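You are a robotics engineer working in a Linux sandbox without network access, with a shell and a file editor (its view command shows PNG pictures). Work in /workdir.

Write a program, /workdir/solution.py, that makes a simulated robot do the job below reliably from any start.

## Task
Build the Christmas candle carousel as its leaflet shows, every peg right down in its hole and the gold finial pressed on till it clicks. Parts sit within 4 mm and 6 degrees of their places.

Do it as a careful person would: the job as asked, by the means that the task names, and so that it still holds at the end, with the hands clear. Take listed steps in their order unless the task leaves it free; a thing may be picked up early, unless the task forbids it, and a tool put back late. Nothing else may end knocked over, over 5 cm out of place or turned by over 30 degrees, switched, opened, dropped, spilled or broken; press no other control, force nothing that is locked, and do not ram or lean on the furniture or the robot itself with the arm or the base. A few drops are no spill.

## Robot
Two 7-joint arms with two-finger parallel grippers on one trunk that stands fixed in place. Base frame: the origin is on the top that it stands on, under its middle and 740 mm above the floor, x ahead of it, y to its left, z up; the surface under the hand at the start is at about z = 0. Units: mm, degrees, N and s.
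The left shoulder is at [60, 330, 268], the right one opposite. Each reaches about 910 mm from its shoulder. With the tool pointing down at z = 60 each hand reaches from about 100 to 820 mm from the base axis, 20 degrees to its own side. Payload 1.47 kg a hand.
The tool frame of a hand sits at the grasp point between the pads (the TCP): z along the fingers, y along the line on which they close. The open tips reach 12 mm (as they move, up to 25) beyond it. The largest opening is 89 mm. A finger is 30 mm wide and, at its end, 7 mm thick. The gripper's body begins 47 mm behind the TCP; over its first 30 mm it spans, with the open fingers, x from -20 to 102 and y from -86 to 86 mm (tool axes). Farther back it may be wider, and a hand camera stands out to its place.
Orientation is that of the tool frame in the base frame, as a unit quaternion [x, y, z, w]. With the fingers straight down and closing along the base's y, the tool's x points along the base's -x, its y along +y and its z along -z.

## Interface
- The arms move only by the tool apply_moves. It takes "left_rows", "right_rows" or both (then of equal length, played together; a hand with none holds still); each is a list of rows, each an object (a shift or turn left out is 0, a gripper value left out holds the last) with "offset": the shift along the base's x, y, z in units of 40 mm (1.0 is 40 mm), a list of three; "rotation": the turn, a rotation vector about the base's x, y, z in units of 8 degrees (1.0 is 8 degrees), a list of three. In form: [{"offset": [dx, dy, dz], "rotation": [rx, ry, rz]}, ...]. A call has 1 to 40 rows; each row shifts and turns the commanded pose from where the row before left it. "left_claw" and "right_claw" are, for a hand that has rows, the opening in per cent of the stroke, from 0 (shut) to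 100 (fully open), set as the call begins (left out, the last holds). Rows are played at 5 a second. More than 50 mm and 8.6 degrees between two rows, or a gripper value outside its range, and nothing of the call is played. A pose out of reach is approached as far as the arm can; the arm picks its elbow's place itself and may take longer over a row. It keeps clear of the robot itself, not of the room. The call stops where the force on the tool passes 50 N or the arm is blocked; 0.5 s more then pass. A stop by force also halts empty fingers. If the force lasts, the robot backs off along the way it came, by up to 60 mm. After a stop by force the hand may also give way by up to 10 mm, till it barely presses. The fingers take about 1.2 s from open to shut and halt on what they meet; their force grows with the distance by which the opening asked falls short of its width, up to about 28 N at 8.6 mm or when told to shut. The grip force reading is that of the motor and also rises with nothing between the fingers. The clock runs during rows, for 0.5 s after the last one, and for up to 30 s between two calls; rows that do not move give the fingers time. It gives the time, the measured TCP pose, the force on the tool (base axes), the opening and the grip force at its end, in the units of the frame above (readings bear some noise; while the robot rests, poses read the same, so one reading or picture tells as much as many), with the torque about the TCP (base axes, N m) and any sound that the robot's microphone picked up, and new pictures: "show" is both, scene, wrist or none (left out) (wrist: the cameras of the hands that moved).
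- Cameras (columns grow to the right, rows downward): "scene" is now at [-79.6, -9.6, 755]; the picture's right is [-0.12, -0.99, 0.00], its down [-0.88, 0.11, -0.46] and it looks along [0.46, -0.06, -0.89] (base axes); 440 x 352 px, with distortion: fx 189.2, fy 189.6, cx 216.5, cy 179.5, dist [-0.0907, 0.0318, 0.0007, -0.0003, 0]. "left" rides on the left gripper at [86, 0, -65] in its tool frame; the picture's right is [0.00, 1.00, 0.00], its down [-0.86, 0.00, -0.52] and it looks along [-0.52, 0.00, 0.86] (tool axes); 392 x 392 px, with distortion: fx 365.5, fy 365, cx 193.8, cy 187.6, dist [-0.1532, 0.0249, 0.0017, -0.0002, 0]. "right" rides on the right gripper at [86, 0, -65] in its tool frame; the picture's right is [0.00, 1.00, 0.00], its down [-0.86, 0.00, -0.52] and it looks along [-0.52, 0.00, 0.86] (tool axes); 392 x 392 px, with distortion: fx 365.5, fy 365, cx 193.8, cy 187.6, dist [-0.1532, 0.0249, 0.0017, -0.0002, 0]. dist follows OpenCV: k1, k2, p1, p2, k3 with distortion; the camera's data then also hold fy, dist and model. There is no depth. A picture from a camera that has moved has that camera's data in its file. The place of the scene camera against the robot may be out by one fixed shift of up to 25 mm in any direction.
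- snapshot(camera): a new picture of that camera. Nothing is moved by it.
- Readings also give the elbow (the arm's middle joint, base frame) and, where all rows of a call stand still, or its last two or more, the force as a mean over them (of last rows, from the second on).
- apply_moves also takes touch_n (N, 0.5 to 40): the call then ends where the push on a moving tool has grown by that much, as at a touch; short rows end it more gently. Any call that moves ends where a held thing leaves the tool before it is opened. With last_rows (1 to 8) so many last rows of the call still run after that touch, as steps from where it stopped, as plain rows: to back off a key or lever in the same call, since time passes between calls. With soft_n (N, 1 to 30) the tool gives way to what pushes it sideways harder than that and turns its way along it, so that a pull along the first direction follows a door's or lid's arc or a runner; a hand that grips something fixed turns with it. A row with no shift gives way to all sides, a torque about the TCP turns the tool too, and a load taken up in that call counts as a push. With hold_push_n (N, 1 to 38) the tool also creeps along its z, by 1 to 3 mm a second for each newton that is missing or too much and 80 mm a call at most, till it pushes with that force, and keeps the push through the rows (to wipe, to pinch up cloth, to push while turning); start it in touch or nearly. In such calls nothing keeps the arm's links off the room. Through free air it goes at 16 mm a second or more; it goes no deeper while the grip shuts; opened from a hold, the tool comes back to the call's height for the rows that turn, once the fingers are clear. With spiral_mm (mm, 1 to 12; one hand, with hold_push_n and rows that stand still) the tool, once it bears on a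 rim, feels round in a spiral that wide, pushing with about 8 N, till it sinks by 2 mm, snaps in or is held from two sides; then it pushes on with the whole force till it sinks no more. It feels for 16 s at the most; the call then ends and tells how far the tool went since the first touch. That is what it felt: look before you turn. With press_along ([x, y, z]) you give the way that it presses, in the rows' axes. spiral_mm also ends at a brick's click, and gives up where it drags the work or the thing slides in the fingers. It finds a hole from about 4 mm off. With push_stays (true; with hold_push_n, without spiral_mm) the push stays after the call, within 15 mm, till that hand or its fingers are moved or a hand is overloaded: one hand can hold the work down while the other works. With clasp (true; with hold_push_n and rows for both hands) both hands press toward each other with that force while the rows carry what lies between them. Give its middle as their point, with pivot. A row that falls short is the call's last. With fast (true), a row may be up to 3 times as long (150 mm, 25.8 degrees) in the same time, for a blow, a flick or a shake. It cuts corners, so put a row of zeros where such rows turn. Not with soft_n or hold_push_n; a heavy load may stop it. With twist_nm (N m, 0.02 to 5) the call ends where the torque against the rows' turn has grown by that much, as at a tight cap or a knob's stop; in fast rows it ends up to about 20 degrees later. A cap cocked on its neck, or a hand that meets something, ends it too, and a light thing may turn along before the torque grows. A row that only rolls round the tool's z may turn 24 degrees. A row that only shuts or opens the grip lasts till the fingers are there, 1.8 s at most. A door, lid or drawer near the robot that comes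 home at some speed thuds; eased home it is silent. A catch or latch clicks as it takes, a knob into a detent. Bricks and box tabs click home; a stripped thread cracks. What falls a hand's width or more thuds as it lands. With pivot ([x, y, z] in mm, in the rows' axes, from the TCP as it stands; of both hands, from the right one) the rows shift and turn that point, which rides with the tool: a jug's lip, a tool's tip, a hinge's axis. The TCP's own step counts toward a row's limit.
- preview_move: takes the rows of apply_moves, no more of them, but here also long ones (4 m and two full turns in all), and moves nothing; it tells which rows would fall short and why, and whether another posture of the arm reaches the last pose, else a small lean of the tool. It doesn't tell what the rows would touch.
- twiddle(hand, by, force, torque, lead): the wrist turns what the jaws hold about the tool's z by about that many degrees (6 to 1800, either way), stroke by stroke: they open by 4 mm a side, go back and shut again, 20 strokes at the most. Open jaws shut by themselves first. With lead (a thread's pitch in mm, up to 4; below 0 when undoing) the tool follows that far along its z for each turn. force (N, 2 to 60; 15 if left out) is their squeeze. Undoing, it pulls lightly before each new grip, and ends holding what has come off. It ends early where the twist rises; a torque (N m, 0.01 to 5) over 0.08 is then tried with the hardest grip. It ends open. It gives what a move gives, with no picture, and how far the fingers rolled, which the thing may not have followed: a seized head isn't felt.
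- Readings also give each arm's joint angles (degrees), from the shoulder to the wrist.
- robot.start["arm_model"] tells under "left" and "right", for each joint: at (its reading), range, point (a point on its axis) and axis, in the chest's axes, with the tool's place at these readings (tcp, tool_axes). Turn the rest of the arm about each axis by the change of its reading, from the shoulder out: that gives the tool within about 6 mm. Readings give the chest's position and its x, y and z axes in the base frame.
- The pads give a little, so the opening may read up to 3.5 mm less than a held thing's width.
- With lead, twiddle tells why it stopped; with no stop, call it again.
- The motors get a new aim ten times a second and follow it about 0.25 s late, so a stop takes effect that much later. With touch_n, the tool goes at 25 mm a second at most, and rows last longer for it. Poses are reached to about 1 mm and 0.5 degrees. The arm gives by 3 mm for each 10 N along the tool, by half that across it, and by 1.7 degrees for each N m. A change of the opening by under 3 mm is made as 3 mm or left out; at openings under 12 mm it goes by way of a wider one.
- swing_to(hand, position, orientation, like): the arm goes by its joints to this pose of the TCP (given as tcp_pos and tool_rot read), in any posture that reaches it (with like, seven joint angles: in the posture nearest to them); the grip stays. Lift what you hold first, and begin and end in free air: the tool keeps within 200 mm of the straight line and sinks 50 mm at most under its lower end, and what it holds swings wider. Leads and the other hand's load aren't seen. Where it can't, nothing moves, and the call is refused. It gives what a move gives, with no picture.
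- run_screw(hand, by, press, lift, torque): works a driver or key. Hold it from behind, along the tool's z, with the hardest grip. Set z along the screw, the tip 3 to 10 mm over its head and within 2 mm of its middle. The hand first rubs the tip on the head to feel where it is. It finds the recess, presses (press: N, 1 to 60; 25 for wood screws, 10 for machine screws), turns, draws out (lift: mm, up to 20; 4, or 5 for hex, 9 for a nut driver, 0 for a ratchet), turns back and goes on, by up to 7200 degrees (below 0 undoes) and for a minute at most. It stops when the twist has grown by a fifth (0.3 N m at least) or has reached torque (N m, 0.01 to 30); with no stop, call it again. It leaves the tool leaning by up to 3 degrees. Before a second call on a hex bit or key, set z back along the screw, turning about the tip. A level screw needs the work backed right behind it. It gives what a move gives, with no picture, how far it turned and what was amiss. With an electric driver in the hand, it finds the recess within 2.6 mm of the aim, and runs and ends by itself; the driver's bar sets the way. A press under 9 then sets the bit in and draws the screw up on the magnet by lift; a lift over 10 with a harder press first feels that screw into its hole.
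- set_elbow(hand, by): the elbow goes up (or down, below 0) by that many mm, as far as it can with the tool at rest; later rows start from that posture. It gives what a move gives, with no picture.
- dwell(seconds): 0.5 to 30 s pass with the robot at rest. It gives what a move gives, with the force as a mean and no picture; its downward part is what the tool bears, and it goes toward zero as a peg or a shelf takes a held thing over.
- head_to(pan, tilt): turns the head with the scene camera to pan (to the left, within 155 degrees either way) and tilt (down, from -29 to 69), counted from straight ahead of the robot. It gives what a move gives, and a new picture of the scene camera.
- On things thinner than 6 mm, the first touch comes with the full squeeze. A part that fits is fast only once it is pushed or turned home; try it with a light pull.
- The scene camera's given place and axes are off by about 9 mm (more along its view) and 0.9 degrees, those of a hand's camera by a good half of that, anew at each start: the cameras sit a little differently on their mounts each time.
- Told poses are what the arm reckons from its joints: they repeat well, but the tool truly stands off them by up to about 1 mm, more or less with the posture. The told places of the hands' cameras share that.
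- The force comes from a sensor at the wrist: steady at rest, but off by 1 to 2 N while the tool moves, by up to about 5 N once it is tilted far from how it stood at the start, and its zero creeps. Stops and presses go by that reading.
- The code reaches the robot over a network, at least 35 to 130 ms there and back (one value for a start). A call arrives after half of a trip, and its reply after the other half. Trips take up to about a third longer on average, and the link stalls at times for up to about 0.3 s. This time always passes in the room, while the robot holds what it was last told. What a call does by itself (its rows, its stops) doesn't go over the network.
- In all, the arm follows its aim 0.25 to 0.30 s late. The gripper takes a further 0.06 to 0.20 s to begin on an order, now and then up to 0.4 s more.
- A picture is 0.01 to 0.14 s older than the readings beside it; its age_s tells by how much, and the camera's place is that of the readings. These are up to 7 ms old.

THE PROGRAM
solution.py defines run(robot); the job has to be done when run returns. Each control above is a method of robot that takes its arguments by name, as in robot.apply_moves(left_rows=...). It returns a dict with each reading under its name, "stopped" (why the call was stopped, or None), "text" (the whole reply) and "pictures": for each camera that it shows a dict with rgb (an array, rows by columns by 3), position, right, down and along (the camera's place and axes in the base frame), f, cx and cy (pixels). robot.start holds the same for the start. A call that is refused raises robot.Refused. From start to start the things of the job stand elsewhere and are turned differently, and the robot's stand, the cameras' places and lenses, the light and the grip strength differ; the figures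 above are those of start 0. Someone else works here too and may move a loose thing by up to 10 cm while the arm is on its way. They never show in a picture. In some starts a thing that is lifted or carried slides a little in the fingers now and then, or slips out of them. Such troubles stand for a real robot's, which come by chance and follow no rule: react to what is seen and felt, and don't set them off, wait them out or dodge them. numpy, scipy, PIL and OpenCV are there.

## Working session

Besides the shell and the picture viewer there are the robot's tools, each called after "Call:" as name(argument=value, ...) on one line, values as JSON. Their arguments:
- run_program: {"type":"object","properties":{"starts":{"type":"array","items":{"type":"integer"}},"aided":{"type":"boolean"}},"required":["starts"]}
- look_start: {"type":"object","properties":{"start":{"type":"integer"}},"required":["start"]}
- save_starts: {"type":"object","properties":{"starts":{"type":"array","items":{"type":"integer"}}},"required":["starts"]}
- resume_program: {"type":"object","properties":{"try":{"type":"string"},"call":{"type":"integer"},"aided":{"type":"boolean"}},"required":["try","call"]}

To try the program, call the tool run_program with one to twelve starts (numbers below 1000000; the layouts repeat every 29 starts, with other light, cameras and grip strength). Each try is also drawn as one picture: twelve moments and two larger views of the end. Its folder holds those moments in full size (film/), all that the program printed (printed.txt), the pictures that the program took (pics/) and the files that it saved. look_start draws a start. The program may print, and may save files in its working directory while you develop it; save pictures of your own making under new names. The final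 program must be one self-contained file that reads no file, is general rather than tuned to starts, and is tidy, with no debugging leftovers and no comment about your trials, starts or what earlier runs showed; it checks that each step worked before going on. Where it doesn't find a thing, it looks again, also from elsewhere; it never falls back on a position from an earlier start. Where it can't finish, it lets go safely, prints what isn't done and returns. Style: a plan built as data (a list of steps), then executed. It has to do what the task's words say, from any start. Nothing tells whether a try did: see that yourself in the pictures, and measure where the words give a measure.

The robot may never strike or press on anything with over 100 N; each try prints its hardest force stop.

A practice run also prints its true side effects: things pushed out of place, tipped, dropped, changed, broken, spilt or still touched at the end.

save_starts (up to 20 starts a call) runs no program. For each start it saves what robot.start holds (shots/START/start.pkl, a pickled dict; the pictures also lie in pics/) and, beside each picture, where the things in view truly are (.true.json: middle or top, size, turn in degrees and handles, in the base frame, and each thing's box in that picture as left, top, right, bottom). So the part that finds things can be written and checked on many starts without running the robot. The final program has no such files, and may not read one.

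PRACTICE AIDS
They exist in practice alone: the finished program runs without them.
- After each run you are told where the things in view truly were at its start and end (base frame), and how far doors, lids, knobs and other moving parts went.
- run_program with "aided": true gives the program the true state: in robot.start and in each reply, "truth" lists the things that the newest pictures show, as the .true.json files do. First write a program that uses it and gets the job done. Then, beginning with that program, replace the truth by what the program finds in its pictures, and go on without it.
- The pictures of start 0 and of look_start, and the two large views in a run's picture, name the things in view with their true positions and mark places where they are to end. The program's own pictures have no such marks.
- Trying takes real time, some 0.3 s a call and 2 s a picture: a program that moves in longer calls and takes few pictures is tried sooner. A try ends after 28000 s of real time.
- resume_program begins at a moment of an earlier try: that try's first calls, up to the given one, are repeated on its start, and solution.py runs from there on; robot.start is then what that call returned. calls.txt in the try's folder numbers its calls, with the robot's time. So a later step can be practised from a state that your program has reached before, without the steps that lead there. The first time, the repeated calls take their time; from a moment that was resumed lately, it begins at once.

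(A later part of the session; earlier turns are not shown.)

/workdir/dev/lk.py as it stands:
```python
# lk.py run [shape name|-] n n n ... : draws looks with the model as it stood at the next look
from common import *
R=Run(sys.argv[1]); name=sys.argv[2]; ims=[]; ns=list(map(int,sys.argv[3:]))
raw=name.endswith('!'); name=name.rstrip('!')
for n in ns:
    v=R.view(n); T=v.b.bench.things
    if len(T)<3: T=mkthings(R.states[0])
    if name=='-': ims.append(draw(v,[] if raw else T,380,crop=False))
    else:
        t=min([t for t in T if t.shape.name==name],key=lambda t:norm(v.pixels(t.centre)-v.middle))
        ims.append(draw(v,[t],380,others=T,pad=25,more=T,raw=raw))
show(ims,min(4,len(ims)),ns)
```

Call:
run_program(starts=[1,2,3,4])

```text
start 1: the program ran to its end; ended at 1143 s after 617 calls; force stops 0; side effects: xc finial is still touched; picture: runs/013_start1/film.png
truly, at the start (base frame, mm): carousel base middle [312.0, 173.0, 21.0], turned -93.0 degrees; round turntable middle [265.0, 355.0, 17.0], turned -88.0 degrees; toadstool middle [132.0, 80.0, 25.0], turned -38.0 degrees; fir tree middle [552.0, 123.0, 32.0], turned 144.0 degrees; fir tree middle [554.0, -1.0, 12.0], turned 112.0 degrees; turned pillar middle [236.0, 1.0, 79.0], turned -98.0 degrees; turned pillar middle [306.0, -8.0, 79.0], turned -98.0 degrees; turned pillar middle [375.0, -17.0, 79.0], turned -98.0 degrees; candle middle [358.0, -67.0, 46.0], turned -98.0 degrees; candle middle [408.0, -74.0, 46.0], turned -98.0 degrees; candle middle [457.0, -81.0, 46.0], turned -98.0 degrees; three-cornered crown middle [325.0, -253.0, 13.0], turned 59.0 degrees; long spindle middle [444.0, -27.0, 95.0], turned -98.0 degrees; fan vane middle [437.0, 689.0,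 8.0], turned 155.0 degrees; fan vane middle [272.0, 504.0, 8.0], turned -91.0 degrees; fan vane middle [269.0, 651.0, 8.0], turned 98.0 degrees
truly, at the end (base frame, mm): carousel base middle [312.0, 173.0, 21.0], turned -93.0 degrees; round turntable middle [312.0, 173.0, 47.0], turned -93.0 degrees; toadstool middle [275.0, 175.0, 57.0], turned -39.0 degrees; fir tree middle [329.0, 140.0, 64.0], turned 143.0 degrees; fir tree middle [332.0, 204.0, 64.0], turned -94.0 degrees; turned pillar middle [269.0, 108.0, 84.0], turned -93.0 degrees; turned pillar middle [389.0, 169.0, 84.0], turned -91.0 degrees; turned pillar middle [276.0, 243.0, 84.0], turned -94.0 degrees; candle middle [359.0, 245.0, 51.0], turned -93.0 degrees; candle middle [226.0, 177.0, 51.0], turned -153.0 degrees; candle middle [352.0, 96.0, 51.0], turned -93.0 degrees; three-cornered crown middle [302.0, 192.0, 154.0], turned 27.0 degrees; long spindle middle [311.0, 175.0, 157.0], turned -97.0 degrees; fan hub middle [311.0, 175.0, 223.0], turned 25.0 degrees; fan vane middle [437.0, 689.0, 8.0], turned 155.0 degrees; fan vane middle [272.0, 504.0, 8.0], turned -91.0 degrees
solution.py:1937: UserWarning: Gimbal lock detected. Setting third angle to zero since it is not possible to uniquely determine all angles.
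  if after: after(self,r,c,*a,**k)
finial: the left arm fell short by 19 mm and 1 degrees; trying again
finial: the left arm fell short by 18 mm and 1 degrees; trying again
finial: its seat isn't where it was; trying again
ine 1936, in g
    r=f(self,*a,**k)
  File "solution.py", line 1899, in recover
    raise trouble
  File "solution.py", line 1670, in carry_out
    self.advance(step)
    ~~~~~~~~~~~~^^^^^^
  File "solution.py", line 1936, in g
    r=f(self,*a,**k)
  File "solution.py", line 1694, in advance
    self.insert(transfer, step, seats[transfer.goal])
    ~~~~~~~~~~~^^^^^^^^^^^^^^^^^^^^^^^^^^^^^^^^^^^^^^
  File "solution.py", line 1936, in g
    r=f(self,*a,**k)
  File "solution.py", line 1832, in insert
    raise Trouble("its seat isn't where it was")
<run_path>.Trouble: its seat isn't where it was

start 2: the program ran to its end; ended at 506 s after 276 calls; force stops 0; side effects: xc candle1 is still touched; picture: runs/013_start2/film.png
truly, at the start (base frame, mm): carousel base middle [313.0, 123.0, 21.0], turned -83.0 degrees; round turntable middle [211.0, 322.0, 17.0], turned -74.0 degrees; toadstool middle [106.0, 227.0, 25.0], turned -88.0 degrees; fir tree middle [442.0, -168.0, 32.0], turned 80.0 degrees; fir tree middle [132.0, 32.0, 32.0], turned 139.0 degrees; turned pillar middle [124.0, -83.0, 79.0], turned -86.0 degrees; turned pillar middle [194.0, -78.0, 79.0], turned -86.0 degrees; turned pillar middle [263.0, -74.0, 79.0], turned -86.0 degrees; candle middle [257.0, -126.0, 46.0], turned -86.0 degrees; candle middle [307.0, -123.0, 46.0], turned -86.0 degrees; candle middle [357.0, -120.0, 46.0], turned -86.0 degrees; three-cornered crown middle [235.0, -281.0, 13.0], turned 94.0 degrees; long spindle middle [333.0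, -69.0, 95.0], turned -86.0 degrees; fan vane middle [342.0, 637.0, 8.0], turned -30.0 degrees; fan vane middle [375.0, 492.0, 28.0], turned 6.0 degrees; fan vane middle [386.0, 385.0, 28.0], turned 6.0 degrees
truly, at the end (base frame, mm): carousel base middle [313.0, 123.0, 21.0], turned -83.0 degrees; round turntable middle [313.0, 123.0, 47.0], turned -84.0 degrees; toadstool middle [328.0, 157.0, 57.0], turned -128.0 degrees; fir tree middle [335.0, 93.0, 64.0], turned 71.0 degrees; fir tree middle [277.0, 120.0, 64.0], turned 144.0 degrees; turned pillar middle [391.0, 132.0, 84.0], turned -85.0 degrees; turned pillar middle [282.0, 52.0, 84.0], turned -81.0 degrees; turned pillar middle [267.0, 186.0, 84.0], turned -83.0 degrees; candle middle [257.0, -126.0, 46.0], turned -86.0 degrees; candle middle [365.0, 54.0, 80.0], turned -83.0 degrees; candle middle [357.0, -120.0, 46.0], turned -86.0 degrees; three-cornered crown middle [235.0, -281.0, 13.0], turned 94.0 degrees; long spindle middle [333.0, -69.0, 95.0], turned -86.0 degrees; fan vane middle [342.0, 637.0, 8.0], turned -30.0 degrees; fan vane middle [375.0, 492.0, 28.0], turned 6.0 degrees; fan vane middle [269.0, 505.0, 8.0], turned 80.0 degrees
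candle: its seat isn't where it was; trying again
ine 1936, in g
    r=f(self,*a,**k)
  File "solution.py", line 1899, in recover
    raise trouble
  File "solution.py", line 1670, in carry_out
    self.advance(step)
    ~~~~~~~~~~~~^^^^^^
  File "solution.py", line 1936, in g
    r=f(self,*a,**k)
  File "solution.py", line 1694, in advance
    self.insert(transfer, step, seats[transfer.goal])
    ~~~~~~~~~~~^^^^^^^^^^^^^^^^^^^^^^^^^^^^^^^^^^^^^^
  File "solution.py", line 1936, in g
    r=f(self,*a,**k)
  File "solution.py", line 1832, in insert
    raise Trouble("its seat isn't where it was")
<run_path>.Trouble: its seat isn't where it was

start 3: the program ran to its end; ended at 1078 s after 564 calls; force stops 0; side effects: xc finial is still touched; picture: runs/013_start3/film.png
truly, at the start (base frame, mm): carousel base middle [316.0, -43.0, 21.0], turned -89.0 degrees; round turntable middle [269.0, 200.0, 17.0], turned -87.0 degrees; toadstool middle [486.0, -128.0, 25.0], turned 99.0 degrees; fir tree middle [183.0, -198.0, 32.0], turned -12.0 degrees; fir tree middle [492.0, -324.0, 32.0], turned -48.0 degrees; turned pillar middle [265.0, -209.0, 79.0], turned -88.0 degrees; turned pillar middle [335.0, -206.0, 79.0], turned -88.0 degrees; turned pillar middle [405.0, -203.0, 79.0], turned -88.0 degrees; candle middle [397.0, -256.0, 46.0], turned -88.0 degrees; candle middle [447.0, -254.0, 46.0], turned -88.0 degrees; candle middle [497.0, -252.0, 46.0], turned -88.0 degrees; three-cornered crown middle [357.0, -406.0, 13.0], turned -78.0 degrees; long spindle middle [475.0, -200.0, 95.0], turned -88.0 degrees; fan hub middle [252.0, 319.0, 12.0], turned 75.0 degrees; fan vane middle [208.0, 448.0, 8.0], turned -59.0 degrees; fan vane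 middle [457.0, 454.0, 8.0], turned 70.0 degrees
truly, at the end (base frame, mm): carousel base middle [316.0, -43.0, 21.0], turned -88.0 degrees; round turntable middle [316.0, -43.0, 47.0], turned -88.0 degrees; toadstool middle [279.0, -44.0, 57.0], turned 81.0 degrees; fir tree middle [336.0, -74.0, 64.0], turned -11.0 degrees; fir tree middle [333.0, -10.0, 64.0], turned -47.0 degrees; turned pillar middle [394.0, -41.0, 84.0], turned -89.0 degrees; turned pillar middle [275.0, 23.0, 84.0], turned -89.0 degrees; turned pillar middle [278.0, -112.0, 84.0], turned -89.0 degrees; candle middle [230.0, -45.0, 51.0], turned -88.0 degrees; candle middle [357.0, 33.0, 51.0], turned -88.0 degrees; candle middle [360.0, -116.0, 51.0], turned -58.0 degrees; three-cornered crown middle [335.0, -42.0, 154.0], turned -88.0 degrees; long spindle middle [314.0, -43.0, 157.0], turned -85.0 degrees; fan hub middle [314.0, -44.0, 224.0], turned 90.0 degrees; fan vane middle [208.0, 448.0, 8.0], turned -59.0 degrees; fan vane middle [457.0, 454.0, 8.0], turned 70.0 degrees
hub: the hub slipped out of the left hand; trying again
finial: the left arm fell short by 16 mm and 1 degrees; trying again
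finial: its seat isn't where it was; trying again
ine 1936, in g
    r=f(self,*a,**k)
  File "solution.py", line 1899, in recover
    raise trouble
  File "solution.py", line 1670, in carry_out
    self.advance(step)
    ~~~~~~~~~~~~^^^^^^
  File "solution.py", line 1936, in g
    r=f(self,*a,**k)
  File "solution.py", line 1694, in advance
    self.insert(transfer, step, seats[transfer.goal])
    ~~~~~~~~~~~^^^^^^^^^^^^^^^^^^^^^^^^^^^^^^^^^^^^^^
  File "solution.py", line 1936, in g
    r=f(self,*a,**k)
  File "solution.py", line 1832, in insert
    raise Trouble("its seat isn't where it was")
<run_path>.Trouble: its seat isn't where it was

start 4: the program ran to its end; ended at 997 s after 567 calls; force stops 0; side effects: xc finial is still touched; picture: runs/013_start4/film.png
truly, at the start (base frame, mm): carousel base middle [335.0, 187.0, 21.0], turned -94.0 degrees; round turntable middle [266.0, 384.0, 17.0], turned -83.0 degrees; toadstool middle [167.0, -45.0, 25.0], turned -18.0 degrees; fir tree middle [184.0, 143.0, 32.0], turned 96.0 degrees; fir tree middle [157.0, 28.0, 32.0], turned -161.0 degrees; turned pillar middle [257.0, -29.0, 79.0], turned -80.0 degrees; turned pillar middle [326.0, -17.0, 79.0], turned -80.0 degrees; turned pillar middle [394.0, -4.0, 79.0], turned -80.0 degrees; candle middle [394.0, -57.0, 46.0], turned -80.0 degrees; candle middle [443.0, -49.0, 46.0], turned -80.0 degrees; candle middle [492.0, -40.0, 46.0], turned -80.0 degrees; three-cornered crown middle [370.0, -250.0, 13.0], turned -140.0 degrees; long spindle middle [463.0, 8.0, 95.0], turned -80.0 degrees; fan hub middle [293.0, 492.0, 12.0], turned 175.0 degrees; fan vane middle [255.0, 587.0, 8.0], turned 134.0 degrees; fan vane middle [506.0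, 667.0, 8.0], turned -32.0 degrees
truly, at the end (base frame, mm): carousel base middle [335.0, 187.0, 21.0], turned -94.0 degrees; round turntable middle [335.0, 187.0, 47.0], turned -96.0 degrees; toadstool middle [357.0, 217.0, 57.0], turned -27.0 degrees; fir tree middle [298.0, 190.0, 64.0], turned 100.0 degrees; fir tree middle [351.0, 153.0, 64.0], turned -168.0 degrees; turned pillar middle [413.0, 181.0, 84.0], turned -82.0 degrees; turned pillar middle [291.0, 122.0, 84.0], turned -80.0 degrees; turned pillar middle [301.0, 257.0, 84.0], turned -80.0 degrees; candle middle [384.0, 258.0, 51.0], turned -79.0 degrees; candle middle [372.0, 109.0, 51.0], turned -72.0 degrees; candle middle [250.0, 193.0, 51.0], turned -125.0 degrees; three-cornered crown middle [355.0, 186.0, 154.0], turned -95.0 degrees; long spindle middle [335.0, 188.0, 157.0], turned -77.0 degrees; fan hub middle [334.0, 187.0, 224.0], turned 149.0 degrees; fan vane middle [255.0, 587.0, 8.0], turned 134.0 degrees; fan vane middle [506.0, 667.0, 8.0], turned -32.0 degrees
finial: the fingers didn't shut on it as they should; trying again
finial: it wasn't where it had been; trying again
finial: the left arm fell short by 20 mm and 1 degrees; trying again
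finial: its seat isn't where it was; trying again
ine 1936, in g
    r=f(self,*a,**k)
  File "solution.py", line 1899, in recover
    raise trouble
  File "solution.py", line 1670, in carry_out
    self.advance(step)
    ~~~~~~~~~~~~^^^^^^
  File "solution.py", line 1936, in g
    r=f(self,*a,**k)
  File "solution.py", line 1694, in advance
    self.insert(transfer, step, seats[transfer.goal])
    ~~~~~~~~~~~^^^^^^^^^^^^^^^^^^^^^^^^^^^^^^^^^^^^^^
  File "solution.py", line 1936, in g
    r=f(self,*a,**k)
  File "solution.py", line 1832, in insert
    raise Trouble("its seat isn't where it was")
<run_path>.Trouble: its seat isn't where it was
```

```bash
cd /workdir; for s in 1 3; do grep -h -E "SEATED|TROUBLE|REFUSED|SOUND|end real" runs/013_start$s/log.txt | cut -c1-170; done; echo; awk '/advance finial/{f=1} f' runs/013_start4/log.txt | grep -v -E "swing|look [lr]|^ |Trace" | cut -c1-250 | head -70
```

```text
[79 169s] SEATED turntable [ 0.3  0.  -0.1  0.1 -0.  -0. ] 0.87
[108 218s] SEATED fir tree [ 0.1 -0.   0.5  0.1  0.1 -0. ] 0.9
[192 381s] SEATED fir tree [ 0.1  0.3  0.5  0.  -0.  -0. ] 0.87
[223 435s] SEATED toadstool [-0.4  0.4  0.4 -0.1  0.2 -0. ] 0.82
[254 493s] SEATED pillar [ 0.  -0.4 -0.4 -0.  -0.1  0. ] 0.86
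[283 541s] SEATED pillar [-0.1 -0.3 -0.6  0.  -0.2 -0. ] 0.85
[317 602s] SEATED pillar [ 0.2 -0.1 -0.9  0.2  0.  -0. ] 0.84
[345 652s] SEATED candle [ 0.4 -0.  -0.8 -0.7 -0.2 -0. ] 0.9
[378 714s] SEATED candle [ 1.5  0.7 -1.2  0.7 -0.5 -0. ] 0.88
[414 776s] SEATED candle [ 0.4  0.2 -0.9 -0.1  0.   0. ] 0.89
[446 840s] SEATED crown [ 0.2  0.3 -1.1 -0.   0.1 -0.2] 0.82
[478 910s] SEATED spindle [-0.4 -0.2  0.1 -0.1  0.1 -0. ] 0.8
[508 970s] SEATED hub [ 0.1  0.1 -0.7 -0.1  0.3 -0.4] 0.81
[560 1060s] TROUBLE Trouble('the left arm fell short by 19 mm and 1 degrees') at ['carry_out', 'advance', 'insert', 'glide']
[592 1105s] SOUND {'heard': 'snap'} insert/press
[598 1113s] TROUBLE Trouble('the left arm fell short by 18 mm and 1 degrees') at ['carry_out', 'advance', 'insert', 'glide']
[617 1143s] TROUBLE Trouble("its seat isn't where it was") at ['carry_out', 'advance', 'insert']
[617 1143s] end real 1549 cpu 168
[73 167s] SEATED turntable [0.3 0.2 0.1 0.1 0.  0.2] 0.88
[106 231s] SEATED fir tree [-0.7  0.4  0.5  0.1 -0.2  0. ] 0.91
[138 293s] SEATED fir tree [ 0.6  0.3  0.4  0.1 -0.  -0. ] 0.92
[168 349s] SEATED toadstool [-0.3  1.   0.4  0.6  0.2 -0. ] 0.82
[199 404s] SEATED pillar [ 0.4 -0.   0.2  0.   0.2 -0. ] 0.79
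[229 458s] SEATED pillar [-0.1 -0.2 -0.4 -0.4  0.2 -0. ] 0.88
[258 508s] SEATED pillar [-0.1 -0.2  0.1 -0.1  0.1  0. ] 0.87
[288 562s] SEATED candle [-0.3 -0.4 -0.4 -0.5 -0.  -0. ] 0.91
[320 620s] SEATED candle [ 0.1  0.  -0.6  0.1 -0.1  0. ] 0.88
[367 699s] SEATED candle [ 0.2 -0.7 -0.3 -0.7 -0.   0. ] 0.9
[399 758s] SEATED crown [ 0.3  0.1  0.   0.4 -0.2 -0. ] 0.79
[430 825s] SEATED spindle [ 0.7 -0.6  0.3 -0.3  0.1  0. ] 0.81
[442 852s] TROUBLE Lost('the hub slipped out of the left hand') at ['carry_out', 'advance', 'take', 'glide', '<genexpr>', 'play', 'call']
[490 946s] SEATED hub [-0.1  0.4 -0.4 -0.1 -0.2 -0.1] 0.83
[541 1037s] SOUND {'heard': 'snap'} insert/press
[546 1044s] TROUBLE Trouble('the left arm fell short by 16 mm and 1 degrees') at ['carry_out', 'advance', 'insert', 'glide']
[564 1078s] TROUBLE Trouble("its seat isn't where it was") at ['carry_out', 'advance', 'insert']
[564 1078s] end real 1500 cpu 192

[463 818s] === advance finial real 1099 cpu 134
[465 821s]    . inspect/open/set_opening l [335.5 187.4 279.5] F [-0.6 -0.8  0.1] w 88.8 {'left_claw': 100.0} 
[468 830s]   look 98 left inspect/close_view/view_from
[471 836s]   look 99 left inspect/close_view/view_from
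[471 836s]     refit finial [98, 99] 0.73 d [-0.4 -0.6  1.2 -0.7 -2.5  1.3] -> [103.1 522.8   8.6   1.1  80.1  59.5]
[471 836s] choose finial [103.1 522.8   8.6   1.1  80.1  59.5] direct 4.4 s -> ('left', 'cost', 13.3, 'grasp', [-22.1, 5.9, 28.4, -15.0, -55.0, 180.0], 'take', [117.0, -29.7, 7.4], 'leave', [349.1, 206.8, 241.9, 56.2, 55.0, 0.8], 'goal', [-109.5, 0.1
[472 842s]    . take/open/set_opening l [160.4 547.6 129.2] F [-0.6 -1.1 -0.3] w 39.6 {'left_claw': 44.943820224719104} 
[475 848s]    . take/go/travel/glide l [140.5 477.   89.7] F [-1.1 -1.3 -0.3] w 39.6  
[476 848s]   look 100 left take
[476 848s]     refit finial [100] 0.76 d [ 0.7 -1.2  0.  -0.5 -0.1  0. ] -> [103.8 521.5   8.6  -1.9  79.9  56.5]
[476 848s]     refit finial [100, 98, 99] 0.74 d [-0.8  1.  -0.5  1.7 -2.8  0.4] -> [103.1 522.6   8.2   6.5  77.   64.6]
[477 849s]    . take/glide l [137.2 481.   80.9] F [-0.9 -0.8 -0.1] w 39.6  
[478 852s]    . take/glide l [123.5 497.   43.8] F [-0.6 -0.7 -0.1] w 39.6 {'touch_n': 4} 
[479 853s]    . take/glide l [118.6 501.7  33.5] F [-0.6 -1.  -0.3] w 39.6 {'touch_n': 3} 
[480 855s]    . take/set_opening l [118.5 501.7  33.4] F [-0.7 -1.1 -0.2] w 0.0 {'left_claw': 0.0} 
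[481 856s]    . take/set_opening l [118.5 501.7  33.4] F [-0.9 -1.  -0.2] w 40.1 {'left_claw': 44.943820224719104} 
[482 858s]    . take/glide l [141.4 476.8  89.7] F [-1.  -0.7  0.1] w 40.1  
[482 858s] TROUBLE Trouble("the fingers didn't shut on it as they should") at ['carry_out', 'advance', 'take']
[482 858s] === advance finial real 1143 cpu 141
[483 860s]    . inspect/open/set_opening l [141.3 476.9  89.5] F [-0.9 -0.8 -0.4] w 88.8 {'left_claw': 100.0} 
[484 863s]    . inspect/close_view/view_from/travel/glide l [178.7 544.9 219.3] F [-0.8 -0.7 -0.2] w 88.8  
[487 869s]   look 101 left inspect/close_view/view_from
[490 876s]   look 102 left inspect/close_view/view_from
[490 876s]     refit finial [101, 102] False d [ 0.  0.  0.  0.  0. -0.] -> [103.1 522.6   8.2  -1.2  79.8  57. ]
[490 876s]   forget finial [103.1 522.6   8.2  -1.2  79.8  57. ]
[492 880s]   look 103 left relocate/overview/view_from
[492 880s]   found finial 0.5 [166.7 488.9   6.4 111.1  80.9  45.8]
[492 880s] TROUBLE Trouble("it wasn't where it had been") at ['carry_out', 'advance', 'relocate']
[492 880s] === advance finial real 1166 cpu 144
[495 890s]   look 104 left inspect/close_view/view_from
[498 897s]   look 105 left inspect/close_view/view_from
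[498 897s]     refit finial [104, 105] 0.75 d [-0.9  0.7  1.2 -2.1 -1.2 -2.2] -> [165.8 489.6   7.6 105.   83.3  41.9]
[498 897s] choose finial [165.8 489.6   7.6 105.   83.3  41.9] direct 3.6 s -> ('left', 'cost', 8.2, 'grasp', [-22.8, 0.0, 28.4, -0.0, -55.0, 180.0], 'take', [-114.1, -29.9, -5.1], 'leave', [349.1, 206.8, 241.9, 56.2, 55.0, 0.8], 'goal', [-124.5, -0.
[499 902s]    . take/open/set_opening l [160.5 571.  129.6] F [-0.5 -1.1  0.1] w 40.1 {'left_claw': 44.943820224719104} 
[500 904s]    . take/go/travel/glide l [198.2 539.4  89. ] F [-0.4 -1.   0. ] w 40.1  
[501 905s]   look 106 left take
[501 905s]     refit finial [106] 0.74 d [ 0.3  0.5  1.   0.9  0.9 -0. ] -> [166.1 490.2   8.6 109.4  82.2  46.4]
[501 905s]     refit finial [106, 104, 105] 0.73 d [-0.4 -0.6 -0.4 -2.6 -2.5 -0.3] -> [165.7 489.6   8.2  90.8  85.2  28. ]
[502 906s]    . take/glide l [195.2 535.2  79.8] F [-0.6 -0.6  0.1] w 40.1  
[503 908s]    . take/glide l [182.7 517.7  42.4] F [-0.4 -1.3  0. ] w 40.1 {'touch_n': 4} 
[504 909s]    . take/glide l [179.1 512.1  33.8] F [-0.5 -0.6  0.4] w 40.1 {'touch_n': 3} 
[505 911s]    . take/set_opening l [179.1 512.2  33.8] F [-0.4 -0.5 -0.2] w 21.6 {'left_claw': 0.0} 
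[506 912s]    . take/glide l [179.4 512.3  53.7] F [-0.4 -1.  -0.6] w 21.6  
[507 913s]    . take/glide l [179.  512.6  77.8] F [-0.7 -0.8 -0.5] w 21.6  
[509 918s]    . insert/go/travel/glide l [349.6 207.1 287. ] F [-0.4 -0.8 -0.3] w 21.6  
[510 919s]   look 107 left insert
[510 919s]     refit spindle [107] False d [0. 0. 0. 0. 0. 0.] -> [334.6 187.8  45.8  25.5   0.4   0.1]
[510 919s]     refit hub [107] 0.66 d [ 0.3 -1.2 -0.1  0.5  0.2 -0.1] -> [336.1 187.  189.4  25.4   0.3   1. ]
[510 919s]   measure finial [107] True 0.83 dgrip [ 3.  -0.3 -2.2 -0.2  1.3 -0.3]
[511 920s]    . insert/go/travel/glide l [349.1 204.5 283.8] F [-0.5 -0.9 -0.6] w 21.6  
[512 922s]    . insert/glide l [349.2 204.5 260.4] F [-0.6 -0.8 -0.8] w 21.6 {'touch_n': 4} 
[512 922s]     at [ 0.3 -0.4 21.7 -0.1 -0.3 -0.1]  {'touch_n': 4}
[513 922s]   look 108 left insert
[515 929s]   look 109 right insert/close_view/view_from
[515 929s]     refit spindle [108, 109] False d [0. 0. 0. 0. 0. 0.] -> [334.6 187.8  45.8  25.5   0.4   0.1]
[515 929s]     refit hub [108, 109] 0.74 d [-0.  -0.   0.5 -0.6 -0.3  0.2] -> [336.1 187.  189.9  25.6   0.3   0.2]
[515 929s]   measure finial [108, 109] True 0.62 dgrip [ 1.8  0.2 -1.7 -0.1  0.4 -0.2]
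[516 930s]    . insert/glide l [348.5 204.4 250.9] F [-0.5 -0.6 -0.7] w 21.6  
[516 930s]     at [-0.  -0.7 14.3 -0.1  0.3  0.1]  {}
[517 931s]    . insert/settle l [348.4 204.5 249.8] F [-0.3 -0.4 -0.3] w 21.6  
[518 932s]    . insert/settle l [348.6 205.4 249.4] F [-0.7 -0.5 -0.4] w 21.6  
[519 933s]    . insert/settle l [348.5 205.1 248.6] F [-0.4 -0.8 -0.4] w 21.6  
[519 933s]     at [-0.   0.1 12.   0.   0.2  0. ]  {}
[520 935s]    . insert/glide l [348.7 205.  243.5] F [-0.7 -0.8  1. ] w 21.6 {'touch_n': 1.5} STOP row 8 (left hand): the force on the tool changed by as much as was asked; the c
[520 935s]     at [ 0.2 -0.1  6.9 -0.1  0.3  0.1] touch {'touch_n': 1.5}
[521 936s]    . insert/glide l [349.2 205.2 251.9] F [-0.6 -0.7 -0.7] w 21.6  
[521 936s]     at [ 0.8  0.2 15.2  0.   0.1  0.2]  {}
[522 937s]   look 110 left insert
[523 938s]   look 111 right insert
[523 938s]     refit spindle [110, 111] False d [0. 0. 0. 0. 0. 0.] -> [334.6 187.8  45.8  25.5   0.4   0.1]
```

```bash
cd /workdir; awk '/advance spindle/{f=1} /advance finial/{f=0} f' runs/013_start3/log.txt | grep -E " at |measure|STOP|TROU|found|SEATED|refit" | cut -c1-200 | head -50; tail -42 runs/013_start2/log.txt | grep -E "refit|measure"
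```

```text
[406 773s]     refit stand [89] 0.78 d [ 0.1 -0.3  0.   0.   0.   0. ] -> [ 371.2 -230.8    0.5    2.6   -0.1    0.1]
[406 773s]     refit spindle [89] 0.81 d [ 4.5  0.1  0.  -0.1  0.3 -0. ] -> [ 474.8 -200.1    6.8    2.6    0.1   -0.2]
[414 787s]     refit crown [90] 0.8 d [-0.4  0.6 -0.4 -0.1  0.1 -0.2] -> [315.9 -41.8 141.2  31.5  -0.1   0.2]
[414 787s]   measure spindle [90] True 0.81 dgrip [-5.4 -1.2  0.   0.5 -2.3 -0. ]
[416 790s]     at [  0.1   0.5 132.9   0.1   0.1  -0.4]  {'touch_n': 4}
[419 800s]     refit crown [91, 92] 0.77 d [ 0.4 -0.4 -0.5 -0.1 -0.   0.1] -> [316.4 -42.3 140.7  31.6  -0.1   0.1]
[419 800s]   measure spindle [91, 92] True 0.81 dgrip [ 5.2  1.2  0.6 -0.3  2.3  0. ]
[420 801s]     at [  1.3  -0.5 126.4  -0.1  -0.3   0.4]  {}
[423 804s]     at [ -0.5  -0.4 123.3  -0.1   0.2  -0.1]  {}
[424 806s]     at [  0.2   0.6 115.5   0.4  -0.3  -0.2]  {'touch_n': 1.5}
[426 820s]    . insert/glide r [316.1 -41.9 200.4] F [0.2 0.1 0.7] w 12.1 {'touch_n': 3} STOP row 19 (right hand): the force on the tool changed by as much as was asked; the
[426 820s]     at [ 1.   0.   0.2 -0.1 -0.3 -0.1] touch {'touch_n': 3}
[430 825s]     refit crown [93, 94] 0.83 d [-0.3 -0.1 -0.3 -0.  -0.1  0.1] -> [316.1 -42.4 140.4  31.7  -0.2   0. ]
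[430 825s]     refit spindle [93, 94] 0.81 d [ 0.6 -0.7  0.  -0.3 -0.   0.5] -> [317.  -42.7  45.7   2.1  -0.   -0.2]
[430 825s] SEATED spindle [ 0.7 -0.6  0.3 -0.3  0.1  0. ] 0.81
[436 841s]     refit hub [95] 0.82 d [-1.5 -0.1  0.1 -0.1  0.2 -0.2] -> [251.9 318.9  -0.9  14.1   0.    0.3]
[442 852s]    . take/glide l [253.4 318.7  97.2] F [-1.  -0.1 -0.6] w 9.5  STOP row 4 (left hand): the held thing left the tool; the commanded pose is now the 
[442 852s] TROUBLE Lost('the hub slipped out of the left hand') at ['carry_out', 'advance', 'take', 'glide', '<genexpr>', 'play', 'call']
[462 884s]   found hub 0.84 [250.5 318.8  -0.7  18.   -0.3   0.8]
[469 905s]     refit hub [104] 0.84 d [-1.   0.2  0.3 -0.4 -0.  -0. ] -> [249.5 319.   -0.3  18.   -0.1   0.4]
[478 920s]     refit crown [105] 0.83 d [-0.1  0.8  0.3  0.   0.   0.1] -> [316.  -41.6 140.7  31.8  -0.1   0. ]
[478 920s]     refit spindle [105] 0.76 d [-0.1 -0.1  0.   0.   0.  -0. ] -> [316.8 -42.   46.1  31.8   0.1  -0.2]
[478 920s]   measure hub [105] True 0.78 dgrip [-0.4  0.4  1.3 -0.2 -0.7 -0.1]
[479 922s]     at [ 0.6  0.9 45.8 -0.  -0.2 -0.1]  {'touch_n': 4}
[482 931s]     refit crown [106, 107] 0.79 d [ 0.3 -1.1 -0.9 -0.1 -0.  -0.1] -> [316.3 -42.7 139.9  31.6  -0.1  -0. ]
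[482 931s]     refit spindle [106, 107] 0.81 d [ 0.3 -0.3 -0.1  0.   0.1 -0. ] -> [317.4 -43.7  45.   31.6   0.2  -0.2]
[482 931s]   measure hub [106, 107] True 0.74 dgrip [-0.3  1.2 -0.5 -0.2 -0.4  0.4]
[483 933s]     at [ 1.1  0.6 39.1  0.2  0.   0.2]  {}
[484 934s]     at [-0.1  0.5 36.7  0.2  0.   0.2]  {}
[485 936s]     at [ 0.1  0.2 28.4 -0.3 -0.   0.2]  {'touch_n': 1.5}
[486 940s]    . insert/glide r [316.5 -42.2 215.5] F [ 0.  -0.5  0.7] w 57.6 {'touch_n': 3} STOP row 16 (right hand): the force on the tool changed by as much as was asked; the
[486 940s]     at [ 0.6  0.9 -0.3  0.3 -0.  -0.3] touch {'touch_n': 3}
[490 946s]     refit crown [108, 109] 0.76 d [-0.2 -0.3 -0.3  0.1  0.1  0.1] -> [316.1 -43.  139.6  31.7  -0.1   0.1]
[490 946s]     refit spindle [108, 109] 0.69 d [-0.2  0.3 -0.  -0.1 -0.   0. ] -> [316.9 -43.4  44.8  31.7   0.2  -0.2]
[490 946s]     refit hub [108, 109] 0.83 d [-0.7  0.5 -0.7  0.  -0.2  0. ] -> [316.7 -42.4 188.6  31.6   0.   -0.3]
[490 946s] SEATED hub [-0.1  0.4 -0.4 -0.1 -0.2 -0.1] 0.83
[271 495s]     refit base [61] False d [ 0.  0.  0.  0.  0. -0.] -> [312.8 122.4   0.2  37.   -0.    0. ]
[271 495s]   measure candle [61] False 0.8 dgrip [ 0.4  1.   1.9 -0.9 -0.4  0.3]
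[276 506s]     refit base [62, 63] False d [ 0.  0.  0.  0.  0. -0.] -> [312.8 122.4   0.2  37.   -0.    0. ]
[276 506s]   measure candle [62, 63] False 0.79 dgrip [-0.1  0.  -1.   0.   2.8 -0.1]
```

```bash
cd /workdir; for s in 1 3; do awk '/advance finial/{f=1} f' runs/013_start$s/log.txt | grep -E " at \[|measure|TROU|SEATED|press|choose|let_go" | cut -c1-215 | sed 's/STOP.*//' | grep -v "{}$" | head -36; echo; done; cd dev; python3 lk.py 013_start2 - 61 62 63; cp ../tmp/a.png ../tmp/b.png
```

```text
[518 991s] choose finial [103.4 459.3   8.  137.   80.4  53.2] direct 4.6 s -> ('left', 'cost', 9.2, 'grasp', [-22.4, 0.0, 32.3, 180.0, 35.0, 180.0], 'take', [93.0, 48.6, 11.6], 'leave', [311.9, 150.5, 245.4, 86.3, 
[535 1024s]   measure finial [109] True 0.72 dgrip [-0.4  0.5  1.5 -0.9  0.4  0.6]
[537 1027s]     at [ 0.2 -0.2 22.1 -0.1 -0.1 -0.1]  {'touch_n': 4}
[541 1037s]   measure finial [110, 111] True 0.73 dgrip [ 1.2  0.1 -1.5 -0.2 -0.7  0.2]
[544 1042s]     at [ 0.1 -0.1  4.1  0.  -0.  -0.1]  {'touch_n': 1.5}
[545 1043s]     at [ 0.1  0.   1.4  0.1 -0.1 -0.1] touch {'touch_n': 3}
[546 1044s]     at [ 0.8 -0.9  1.1  0.2 -0.2  0.3]  {'touch_n': 8}
[547 1045s]    . insert/press l [310.9 150.9 247.5] F [-1.2  0.2  8.8] w 21.8  
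[548 1046s]    . insert/press l [311.4 151.  247.3] F [-1.3  0.3 13.3] w 21.8  
[549 1047s]    . insert/press l [311.  151.8 247.1] F [-1.2  0.2 15.1] w 21.8  
[550 1048s]    . insert/press l [310.9 151.3 245.5] F [-0.7  0.  16. ] w 21.1  
[551 1049s]    . insert/press l [311.4 150.2 245.2] F [-0.6  0.1 18.7] w 20.8  
[552 1050s]    . insert/press l [310.7 151.9 243.6] F [-0.4  0.2 18.6] w 20.8  
[553 1050s]    . insert/press l [311.  151.4 242.7] F [-0.5  0.1 19. ] w 20.8  
[554 1051s]    . insert/press l [311.1 151.  242.5] F [-0.6 -0.4 21.2] w 20.8  
[555 1052s]    . insert/press l [311.1 151.1 242.4] F [-0.8 -0.5 23.4] w 20.8  
[556 1053s]    . insert/press l [310.8 151.  242.3] F [-1.3 -1.1 27.5] w 20.8  
[557 1054s]    . insert/press l [310.7 150.6 241.8] F [-1.2 -1.  29.8] w 20.8  
[558 1055s]    . insert/press l [311.5 150.9 242. ] F [-1.8 -1.3 34.1] w 20.8  
[559 1057s]    . insert/let_go/set_opening l [311.6 150.5 243.7] F [-1.2  0.3 -0.2] w 31.4 {'left_claw': 34.60674157303371} 
[560 1060s] TROUBLE Trouble('the left arm fell short by 19 mm and 1 degrees') at ['carry_out', 'advance', 'insert', 'glide']
[560 1060s] choose finial [313.  172.2 209.   86.2   0.2   0.1] direct 0.2 s -> ('left', 'cost', 0.4, 'grasp', [-0.0, -0.0, 40.0, -150.0, 0.0, -180.0], 'take', [116.2, 0.1, 0.2], 'leave', [312.5, 173.0, 253.4, 116.3
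[573 1079s]   measure finial [113] True 0.74 dgrip [ 4.6  0.1 -6.1 -0.5 -0.2 -0. ]
[575 1082s]     at [-0.3  0.2 21.9  0.1  0.1 -0.1]  {'touch_n': 4}
[579 1090s]   measure finial [114, 115] True 0.75 dgrip [-0.7  0.   0.6 -0.4  0.1 -0. ]
[582 1095s]     at [ 0.5 -0.1  3.3  0.2  0.1  0.1]  {'touch_n': 1.5}
[583 1097s]     at [ 1.2 -0.9  1.9 -0.2 -0.2  0.1] touch {'touch_n': 3}
[584 1098s]     at [-0.3  0.2  1.6 -0.2 -0.1 -0.2]  {'touch_n': 8}
[585 1099s]    . insert/press l [312.2 177.  249.1] F [-1.   0.   8.1] w 20.8  
[586 1100s]    . insert/press l [311.  177.1 249.1] F [-0.7 -0.3  9.8] w 20.8  
[587 1100s]    . insert/press l [310.9 177.2 249. ] F [-0.7  0.1 12.8] w 20.8  
[588 1101s]    . insert/press l [311.8 177.  248.7] F [-0.7  0.  14.8] w 20.8  
[589 1102s]    . insert/press l [311.2 176.7 248.7] F [-0.7  0.1 17.5] w 20.8  
[590 1103s]    . insert/press l [311.4 176.7 248.6] F [-0.5  0.2 19.4] w 20.8  
[591 1104s]    . insert/press l [312.1 177.5 248.6] F [-0.7  0.1 20.8] w 20.8  
[592 1105s]    . insert/press l [310.8 176.7 247.7] F [-0.5  0.3 22. ] w 20.8  

[499 966s] choose finial [135.2 189.6   9.1  80.4  80.6  60. ] direct 9.6 s -> ('left', 'cost', 9.2, 'grasp', [-19.9, 5.3, 33.6, 165.0, 35.0, 180.0], 'take', [11.4, 49.8, -10.7], 'leave', [326.4, -24.0, 246.1, -118.
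[519 1009s]   measure finial [113] True 0.75 dgrip [-1.6 -0.2  2.  -0.6  0.1  0.5]
[521 1012s]     at [-0.2  0.3 21.4 -0.4  0.2  0.3]  {'touch_n': 4}
[525 1020s]   measure finial [114, 115] True 0.68 dgrip [ 0.3  0.3 -1.2 -0.6 -1.1 -0.1]
[530 1027s]     at [-0.2 -0.5  3.5 -0.2 -0.2 -0.1]  {'touch_n': 1.5}
[531 1028s]     at [ 0.1 -0.9  2.1 -0.2  0.3  0.5] touch {'touch_n': 3}
[532 1030s]     at [ 0.7 -0.3  1.9 -0.1 -0.1 -0. ]  {'touch_n': 8}
[533 1031s]    . insert/press l [328.6 -24.2 249.3] F [-1.7 -0.5  6.8] w 21.6  
[534 1031s]    . insert/press l [327.7 -24.1 249. ] F [-1.2 -0.4  9.4] w 21.6  
[535 1032s]    . insert/press l [328.2 -24.2 249. ] F [-1.5 -0.5 11.4] w 21.6  
[536 1033s]    . insert/press l [327.5 -24.6 249. ] F [-1.3 -0.5 12.4] w 21.6  
[537 1034s]    . insert/press l [327.7 -24.1 248.8] F [-1.2 -0.5 15. ] w 21.6  
[538 1035s]    . insert/press l [328.3 -24.7 248.8] F [-1.3 -0.4 16.8] w 21.6  
[539 1036s]    . insert/press l [328.5 -24.2 248.7] F [-1.2 -0.5 19.6] w 21.6  
[540 1036s]    . insert/press l [327.7 -24.3 248.6] F [-1.3 -0.3 21.1] w 21.6  
[541 1037s]    . insert/press l [327.5 -24.  247.1] F [-1.4 -0.6 22.2] w 21.6  
[541 1037s] SOUND {'heard': 'snap'} insert/press
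[542 1038s]    . insert/press l [327.5 -24.2 247. ] F [-1.5 -0.5 23.8] w 21.6  
[543 1039s]    . insert/press l [327.4 -24.1 245.9] F [-1.5 -0.9 22.9] w 21.2  
[544 1040s]    . insert/press l [327.4 -24.1 242.1] F [-1.4 -0.3 21.3] w 21.2  
[545 1042s]    . insert/let_go/set_opening l [327.3 -23.8 242.3] F [-1.3 -0.5 -0.5] w 31.3 {'left_claw': 35.056179775280896} 
[546 1044s] TROUBLE Trouble('the left arm fell short by 16 mm and 1 degrees') at ['carry_out', 'advance', 'insert', 'glide']
[546 1044s] choose finial [ 316.5  -42.5  208.1 -103.6    0.3    0.2] direct 0.1 s -> ('right', 'cost', 0.0, 'grasp', [-0.0, 0.0, 40.0, 135.0, 0.0, 180.0], 'take', [-148.6, 0.3, -0.1], 'leave', [316.5, -42.7, 253.5,
[559 1067s]   measure finial [117] False 0.72 dgrip [ 4.3  0.6 -4.9 -0.5 -0.9 -0. ]
[561 1069s]     at [-0.1  0.1 21.6 -0.   0.2 -0.1]  {'touch_n': 4}
[564 1078s]   measure finial [118, 119] False 0.68 dgrip [ 0.7  0.1 -1.5  0.1 -0.6  0. ]
[564 1078s] TROUBLE Trouble("its seat isn't where it was") at ['carry_out', 'advance', 'insert']
```

View /workdir/tmp/b.png

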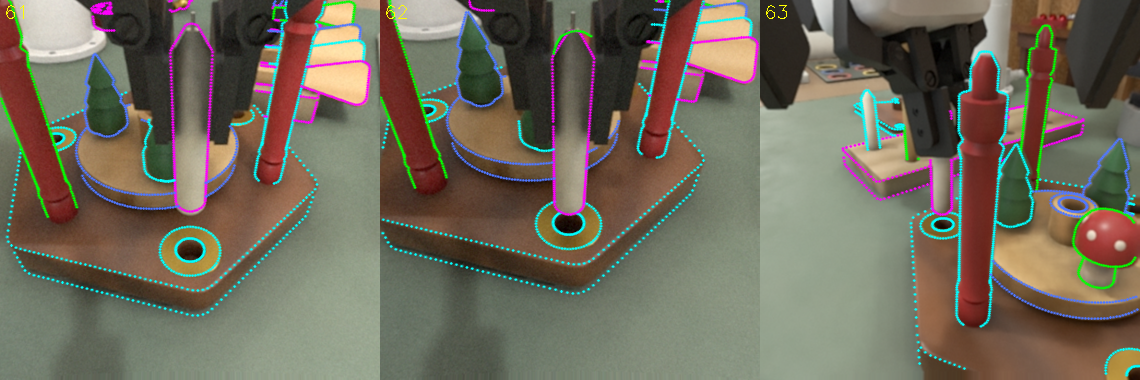

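```bash
cd /workdir; awk '/^\[108 /{f=1} /^\[193 /{f=0} f' runs/013_start1/log.txt | grep -E " at \[|measure|TROU|SEATED|choose|let_go|found|refit fir|lay_down/glide" | cut -c1-270 | sed 's/STOP.*//' ; for s in 1 2 3 4; do grep -h "touch {'touch_n': 1.5}" runs/013_start$s/log.txt; done; grep -h choose runs/013_start*/log.txt | awk '{print $4}' | sort | uniq -c;  grep -h "touch_n': 1.5}" runs/013_start*/log.txt | grep " at " | sed 's/.*at \[//; s/\].*//' | python3 -c "
import sys,numpy as np
a=np.loadtxt(sys.stdin); print(len(a),a[:,[0,1,3,4,5]].std(0))"
```

```text
[108 218s]     refit fir tree [30, 31] 0.9 d [ 0.  -0.3  0.6  0.1  0.1 -0.1] -> [328.9 139.9  31.9  -2.9   0.1   0.2]
[108 218s] SEATED fir tree [ 0.1 -0.   0.5  0.1  0.1 -0. ] 0.9
[116 236s]     refit fir tree [32, 33] 0.81 d [ 0.3 -0.1 -1.2 -0.2  0.2 -0.4] -> [523.3  -5.2  18.6 140.   70.8 132.6]
[116 236s] choose fir tree [523.3  -5.2  18.6 140.   70.8 132.6] direct 0.1 s -> None
[116 236s] choose fir tree [523.3  -5.2  18.6 140.   70.8 132.6] turning 1.0 s -> ('left', 'cost', 10.9, 'grasp', [-19.7, 5.3, 22.0, 165.0, -90.0, 0.0], 'take', [-171.0, -12.9, 0.6], 'leave', [495.2, 96.8, 33.9, -119.1, -13.2, 7.5], 'goal', [-149.1, 74.8, 150.9], 9, 5, 
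[123 252s]     refit fir tree [34] 0.85 d [-0.1 -0.3  0.5 -0.7  0.9  0.1] -> [523.2  -5.5  19.  143.2  70.5 135.9]
[123 252s]     refit fir tree [34, 32, 33] 0.82 d [ 0.   0.2 -0.3 -2.2 -1.2  0.4] -> [523.2  -5.3  18.7 147.   72.7 139.4]
[131 266s]    . lay_down/glide l [495.2  97.   46.2] F [ 0.2 -0.3 -0.3] w 27.2 {'touch_n': 4} 
[132 268s]    . lay_down/glide l [495.6  96.8  33.3] F [0.1 0.  0.3] w 27.2 {'touch_n': 1.5} 
[133 270s]    . lay_down/let_go/set_opening l [495.5  96.8  33.2] F [ 0.2 -0.2 -0.4] w 36.8 {'left_claw': 41.79775280898877} 
[134 272s]    . lay_down/glide l [495.3 114.4  96.4] F [ 0.3 -0.2 -0.2] w 36.8  
[139 283s]     refit fir tree [35, 36] 0.82 d [ 1.8 -0.8 -0.1 -0.1 -0.6  1.4] -> [ 487.    71.9   18.6 -145.8   75.1  152.9]
[139 283s]   found fir tree 0.83 [ 487.    71.9   18.7 -148.9   74.7  150. ]
[139 283s] choose fir tree [ 487.    71.9   18.7 -148.9   74.7  150. ] direct 0.1 s -> None
[139 283s] choose fir tree [ 487.    71.9   18.7 -148.9   74.7  150. ] turning 1.3 s -> ('left', 'cost', 10.8, 'grasp', [-20.4, 0.0, 22.0, 180.0, -90.0, 0.0], 'take', [-118.0, -13.2, -7.8], 'leave', [504.9, 97.0, 33.9, -59.1, -13.2, -7.5], 'goal', [-89.1, 74.8, 150.9], 
[142 290s]     refit fir tree [37] 0.85 d [ 0.2 -0.2  0.1 -0.8 -0.1  0.3] -> [ 487.2   71.7   18.8 -146.    74.4  152.7]
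[142 290s]     refit fir tree [37, 35, 36] 0.83 d [-0.1  0.2 -0.1  0.2 -0.8 -0. ] -> [ 487.1   71.9   18.7 -144.8   75.1  153.9]
[150 304s]    . lay_down/glide l [505.   97.6  45.2] F [ 0.1 -0.3 -0.4] w 27.5 {'touch_n': 4} 
[151 306s]    . lay_down/glide l [504.5  97.4  33.9] F [-0.5 -0.2  1. ] w 27.5 {'touch_n': 1.5} 
[152 307s]    . lay_down/let_go/set_opening l [504.5  97.5  33.8] F [ 0.3 -0.1 -0.4] w 37.1 {'left_claw': 42.13483146067416} 
[153 310s]    . lay_down/glide l [504.7 115.2  96.2] F [ 0.2 -0.1 -0.3] w 37.1  
[161 325s]     refit fir tree [38, 39] 0.84 d [-0.  -0.4 -0.5  1.1 -1.9  0.5] -> [515.5  73.2  18.8 -81.4  75.6 158.3]
[161 325s]   found fir tree 0.84 [ 515.5   73.2   18.8  -55.    76.6 -176.1]
[161 325s] choose fir tree [ 515.5   73.2   18.8  -55.    76.6 -176.1] direct 5.6 s -> ('left', 'cost', 17.7, 'grasp', [-19.1, 0.0, 36.6, 180.0, 45.0, 180.0], 'take', [119.7, 58.4, -1.7], 'leave', [345.8, 216.9, 68.0, -137.5, -45.0, -0.1], 'goal', [-137.6, 0.0, -0.1], 9
[166 339s]     refit fir tree [40] 0.87 d [ 0.8 -0.2  0.5 -1.   0.6 -0.3] -> [516.3  73.   19.3 -59.7  76.  179.4]
[166 339s]     refit fir tree [40, 38, 39] 0.84 d [-0.5  0.1  0.   3.2 -5.1  1.3] -> [ 515.8   73.1   19.3  -35.4   74.9 -156.9]
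[176 356s]   measure fir tree [41] True 0.84 dgrip [ 0.8 -0.3 -0.3  0.5 -0.5 -0.5]
[178 358s]     at [-0.1  0.3 22.4  0.3  0.2 -0.2]  {'touch_n': 4}
[183 369s]   measure fir tree [42, 43] True 0.83 dgrip [-0.2 -0.1  0.4  0.1 -0.3 -0.1]
[184 370s]     at [ 0.8  0.3 15.3 -0.2 -0.1  0.2]  {}
[187 373s]     at [-0.1  0.3 12.1  0.3  0.   0. ]  {}
[188 376s]     at [ 0.1 -0.   5.1 -0.2 -0.1  0.2]  {'touch_n': 1.5}
[189 377s]    . insert/let_go/set_opening l [345.1 216.6  73.9] F [-0.3 -0.4  0.4] w 36.8 {'left_claw': 41.79775280898877} 
[192 381s]     refit fir tree [44, 45] 0.87 d [ 0.  -0.2  0.5 -0.1 -0.  -0. ] -> [ 331.8  203.8   32.  -137.3   -0.1    0.1]
[192 381s] SEATED fir tree [ 0.1  0.3  0.5  0.  -0.  -0. ] 0.87
[192 381s] choose toadstool [132.5  80.3  -0.   -2.7  -0.1   0. ] direct 2.0 s -> ('right', 'cost', 0.9, 'grasp', [-0.0, 0.0, 46.3, 180.0, 0.0, 180.0], 'take', [-2.7, -0.1, 0.0], 'leave', [274.9, 174.2, 77.9, -2.2, 0.1, -0.1], 'goal', [-2.2, 0.1, -0.1], 9, 5, 0)
[68 154s]     at [ 0.3  0.   8.4  0.1 -0.3  0.1] touch {'touch_n': 1.5}
[278 534s]     at [ 0.   0.3  7.5 -0.  -0.   0. ] touch {'touch_n': 1.5}
[216 400s]     at [-0.5 -0.2  7.  -0.1  0.1  0.2] touch {'touch_n': 1.5}
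[224 451s]     at [-0.3 -0.3  8.5 -0.2  0.1  0.3] touch {'touch_n': 1.5}
[314 611s]     at [-0.2  0.2 10.8  0.3  0.2  0.1] touch {'touch_n': 1.5}
[347 672s]     at [ 0.   0.3 11.3  0.1  0.2 -0.1] touch {'touch_n': 1.5}
[355 682s]     at [-0.1  0.3 11.4  0.3 -0.2 -0. ] touch {'touch_n': 1.5}
[361 690s]     at [-0.1  0.3 11.   0.4 -0.3  0.1] touch {'touch_n': 1.5}
[227 403s]     at [ 0.1  0.1  9.7 -0.1  0.2  0. ] touch {'touch_n': 1.5}
[235 412s]     at [ 0.2 -0.5  9.2 -0.1  0.   0. ] touch {'touch_n': 1.5}
[268 465s]     at [ 0.3  0.3  9.2 -0.1 -0.  -0.3] touch {'touch_n': 1.5}
[332 576s]     at [-0.2  0.1 10.8  0.1  0.2 -0. ] touch {'touch_n': 1.5}
[367 635s]     at [ 0.  -0.7 10.  -0.3  0.1 -0.2] touch {'touch_n': 1.5}
[520 935s]     at [ 0.2 -0.1  6.9 -0.1  0.3  0.1] touch {'touch_n': 1.5}
[528 944s]     at [-0.2  0.2  9.4  0.   0.2  0. ] touch {'touch_n': 1.5}
     10 candle
      3 crown
      8 finial
     12 fir
      4 hub
     12 pillar
      3 spindle
      4 toadstool
      4 turntable
56 [0.32015123 0.26677759 0.17695699 0.18153786 0.185637  ]
```

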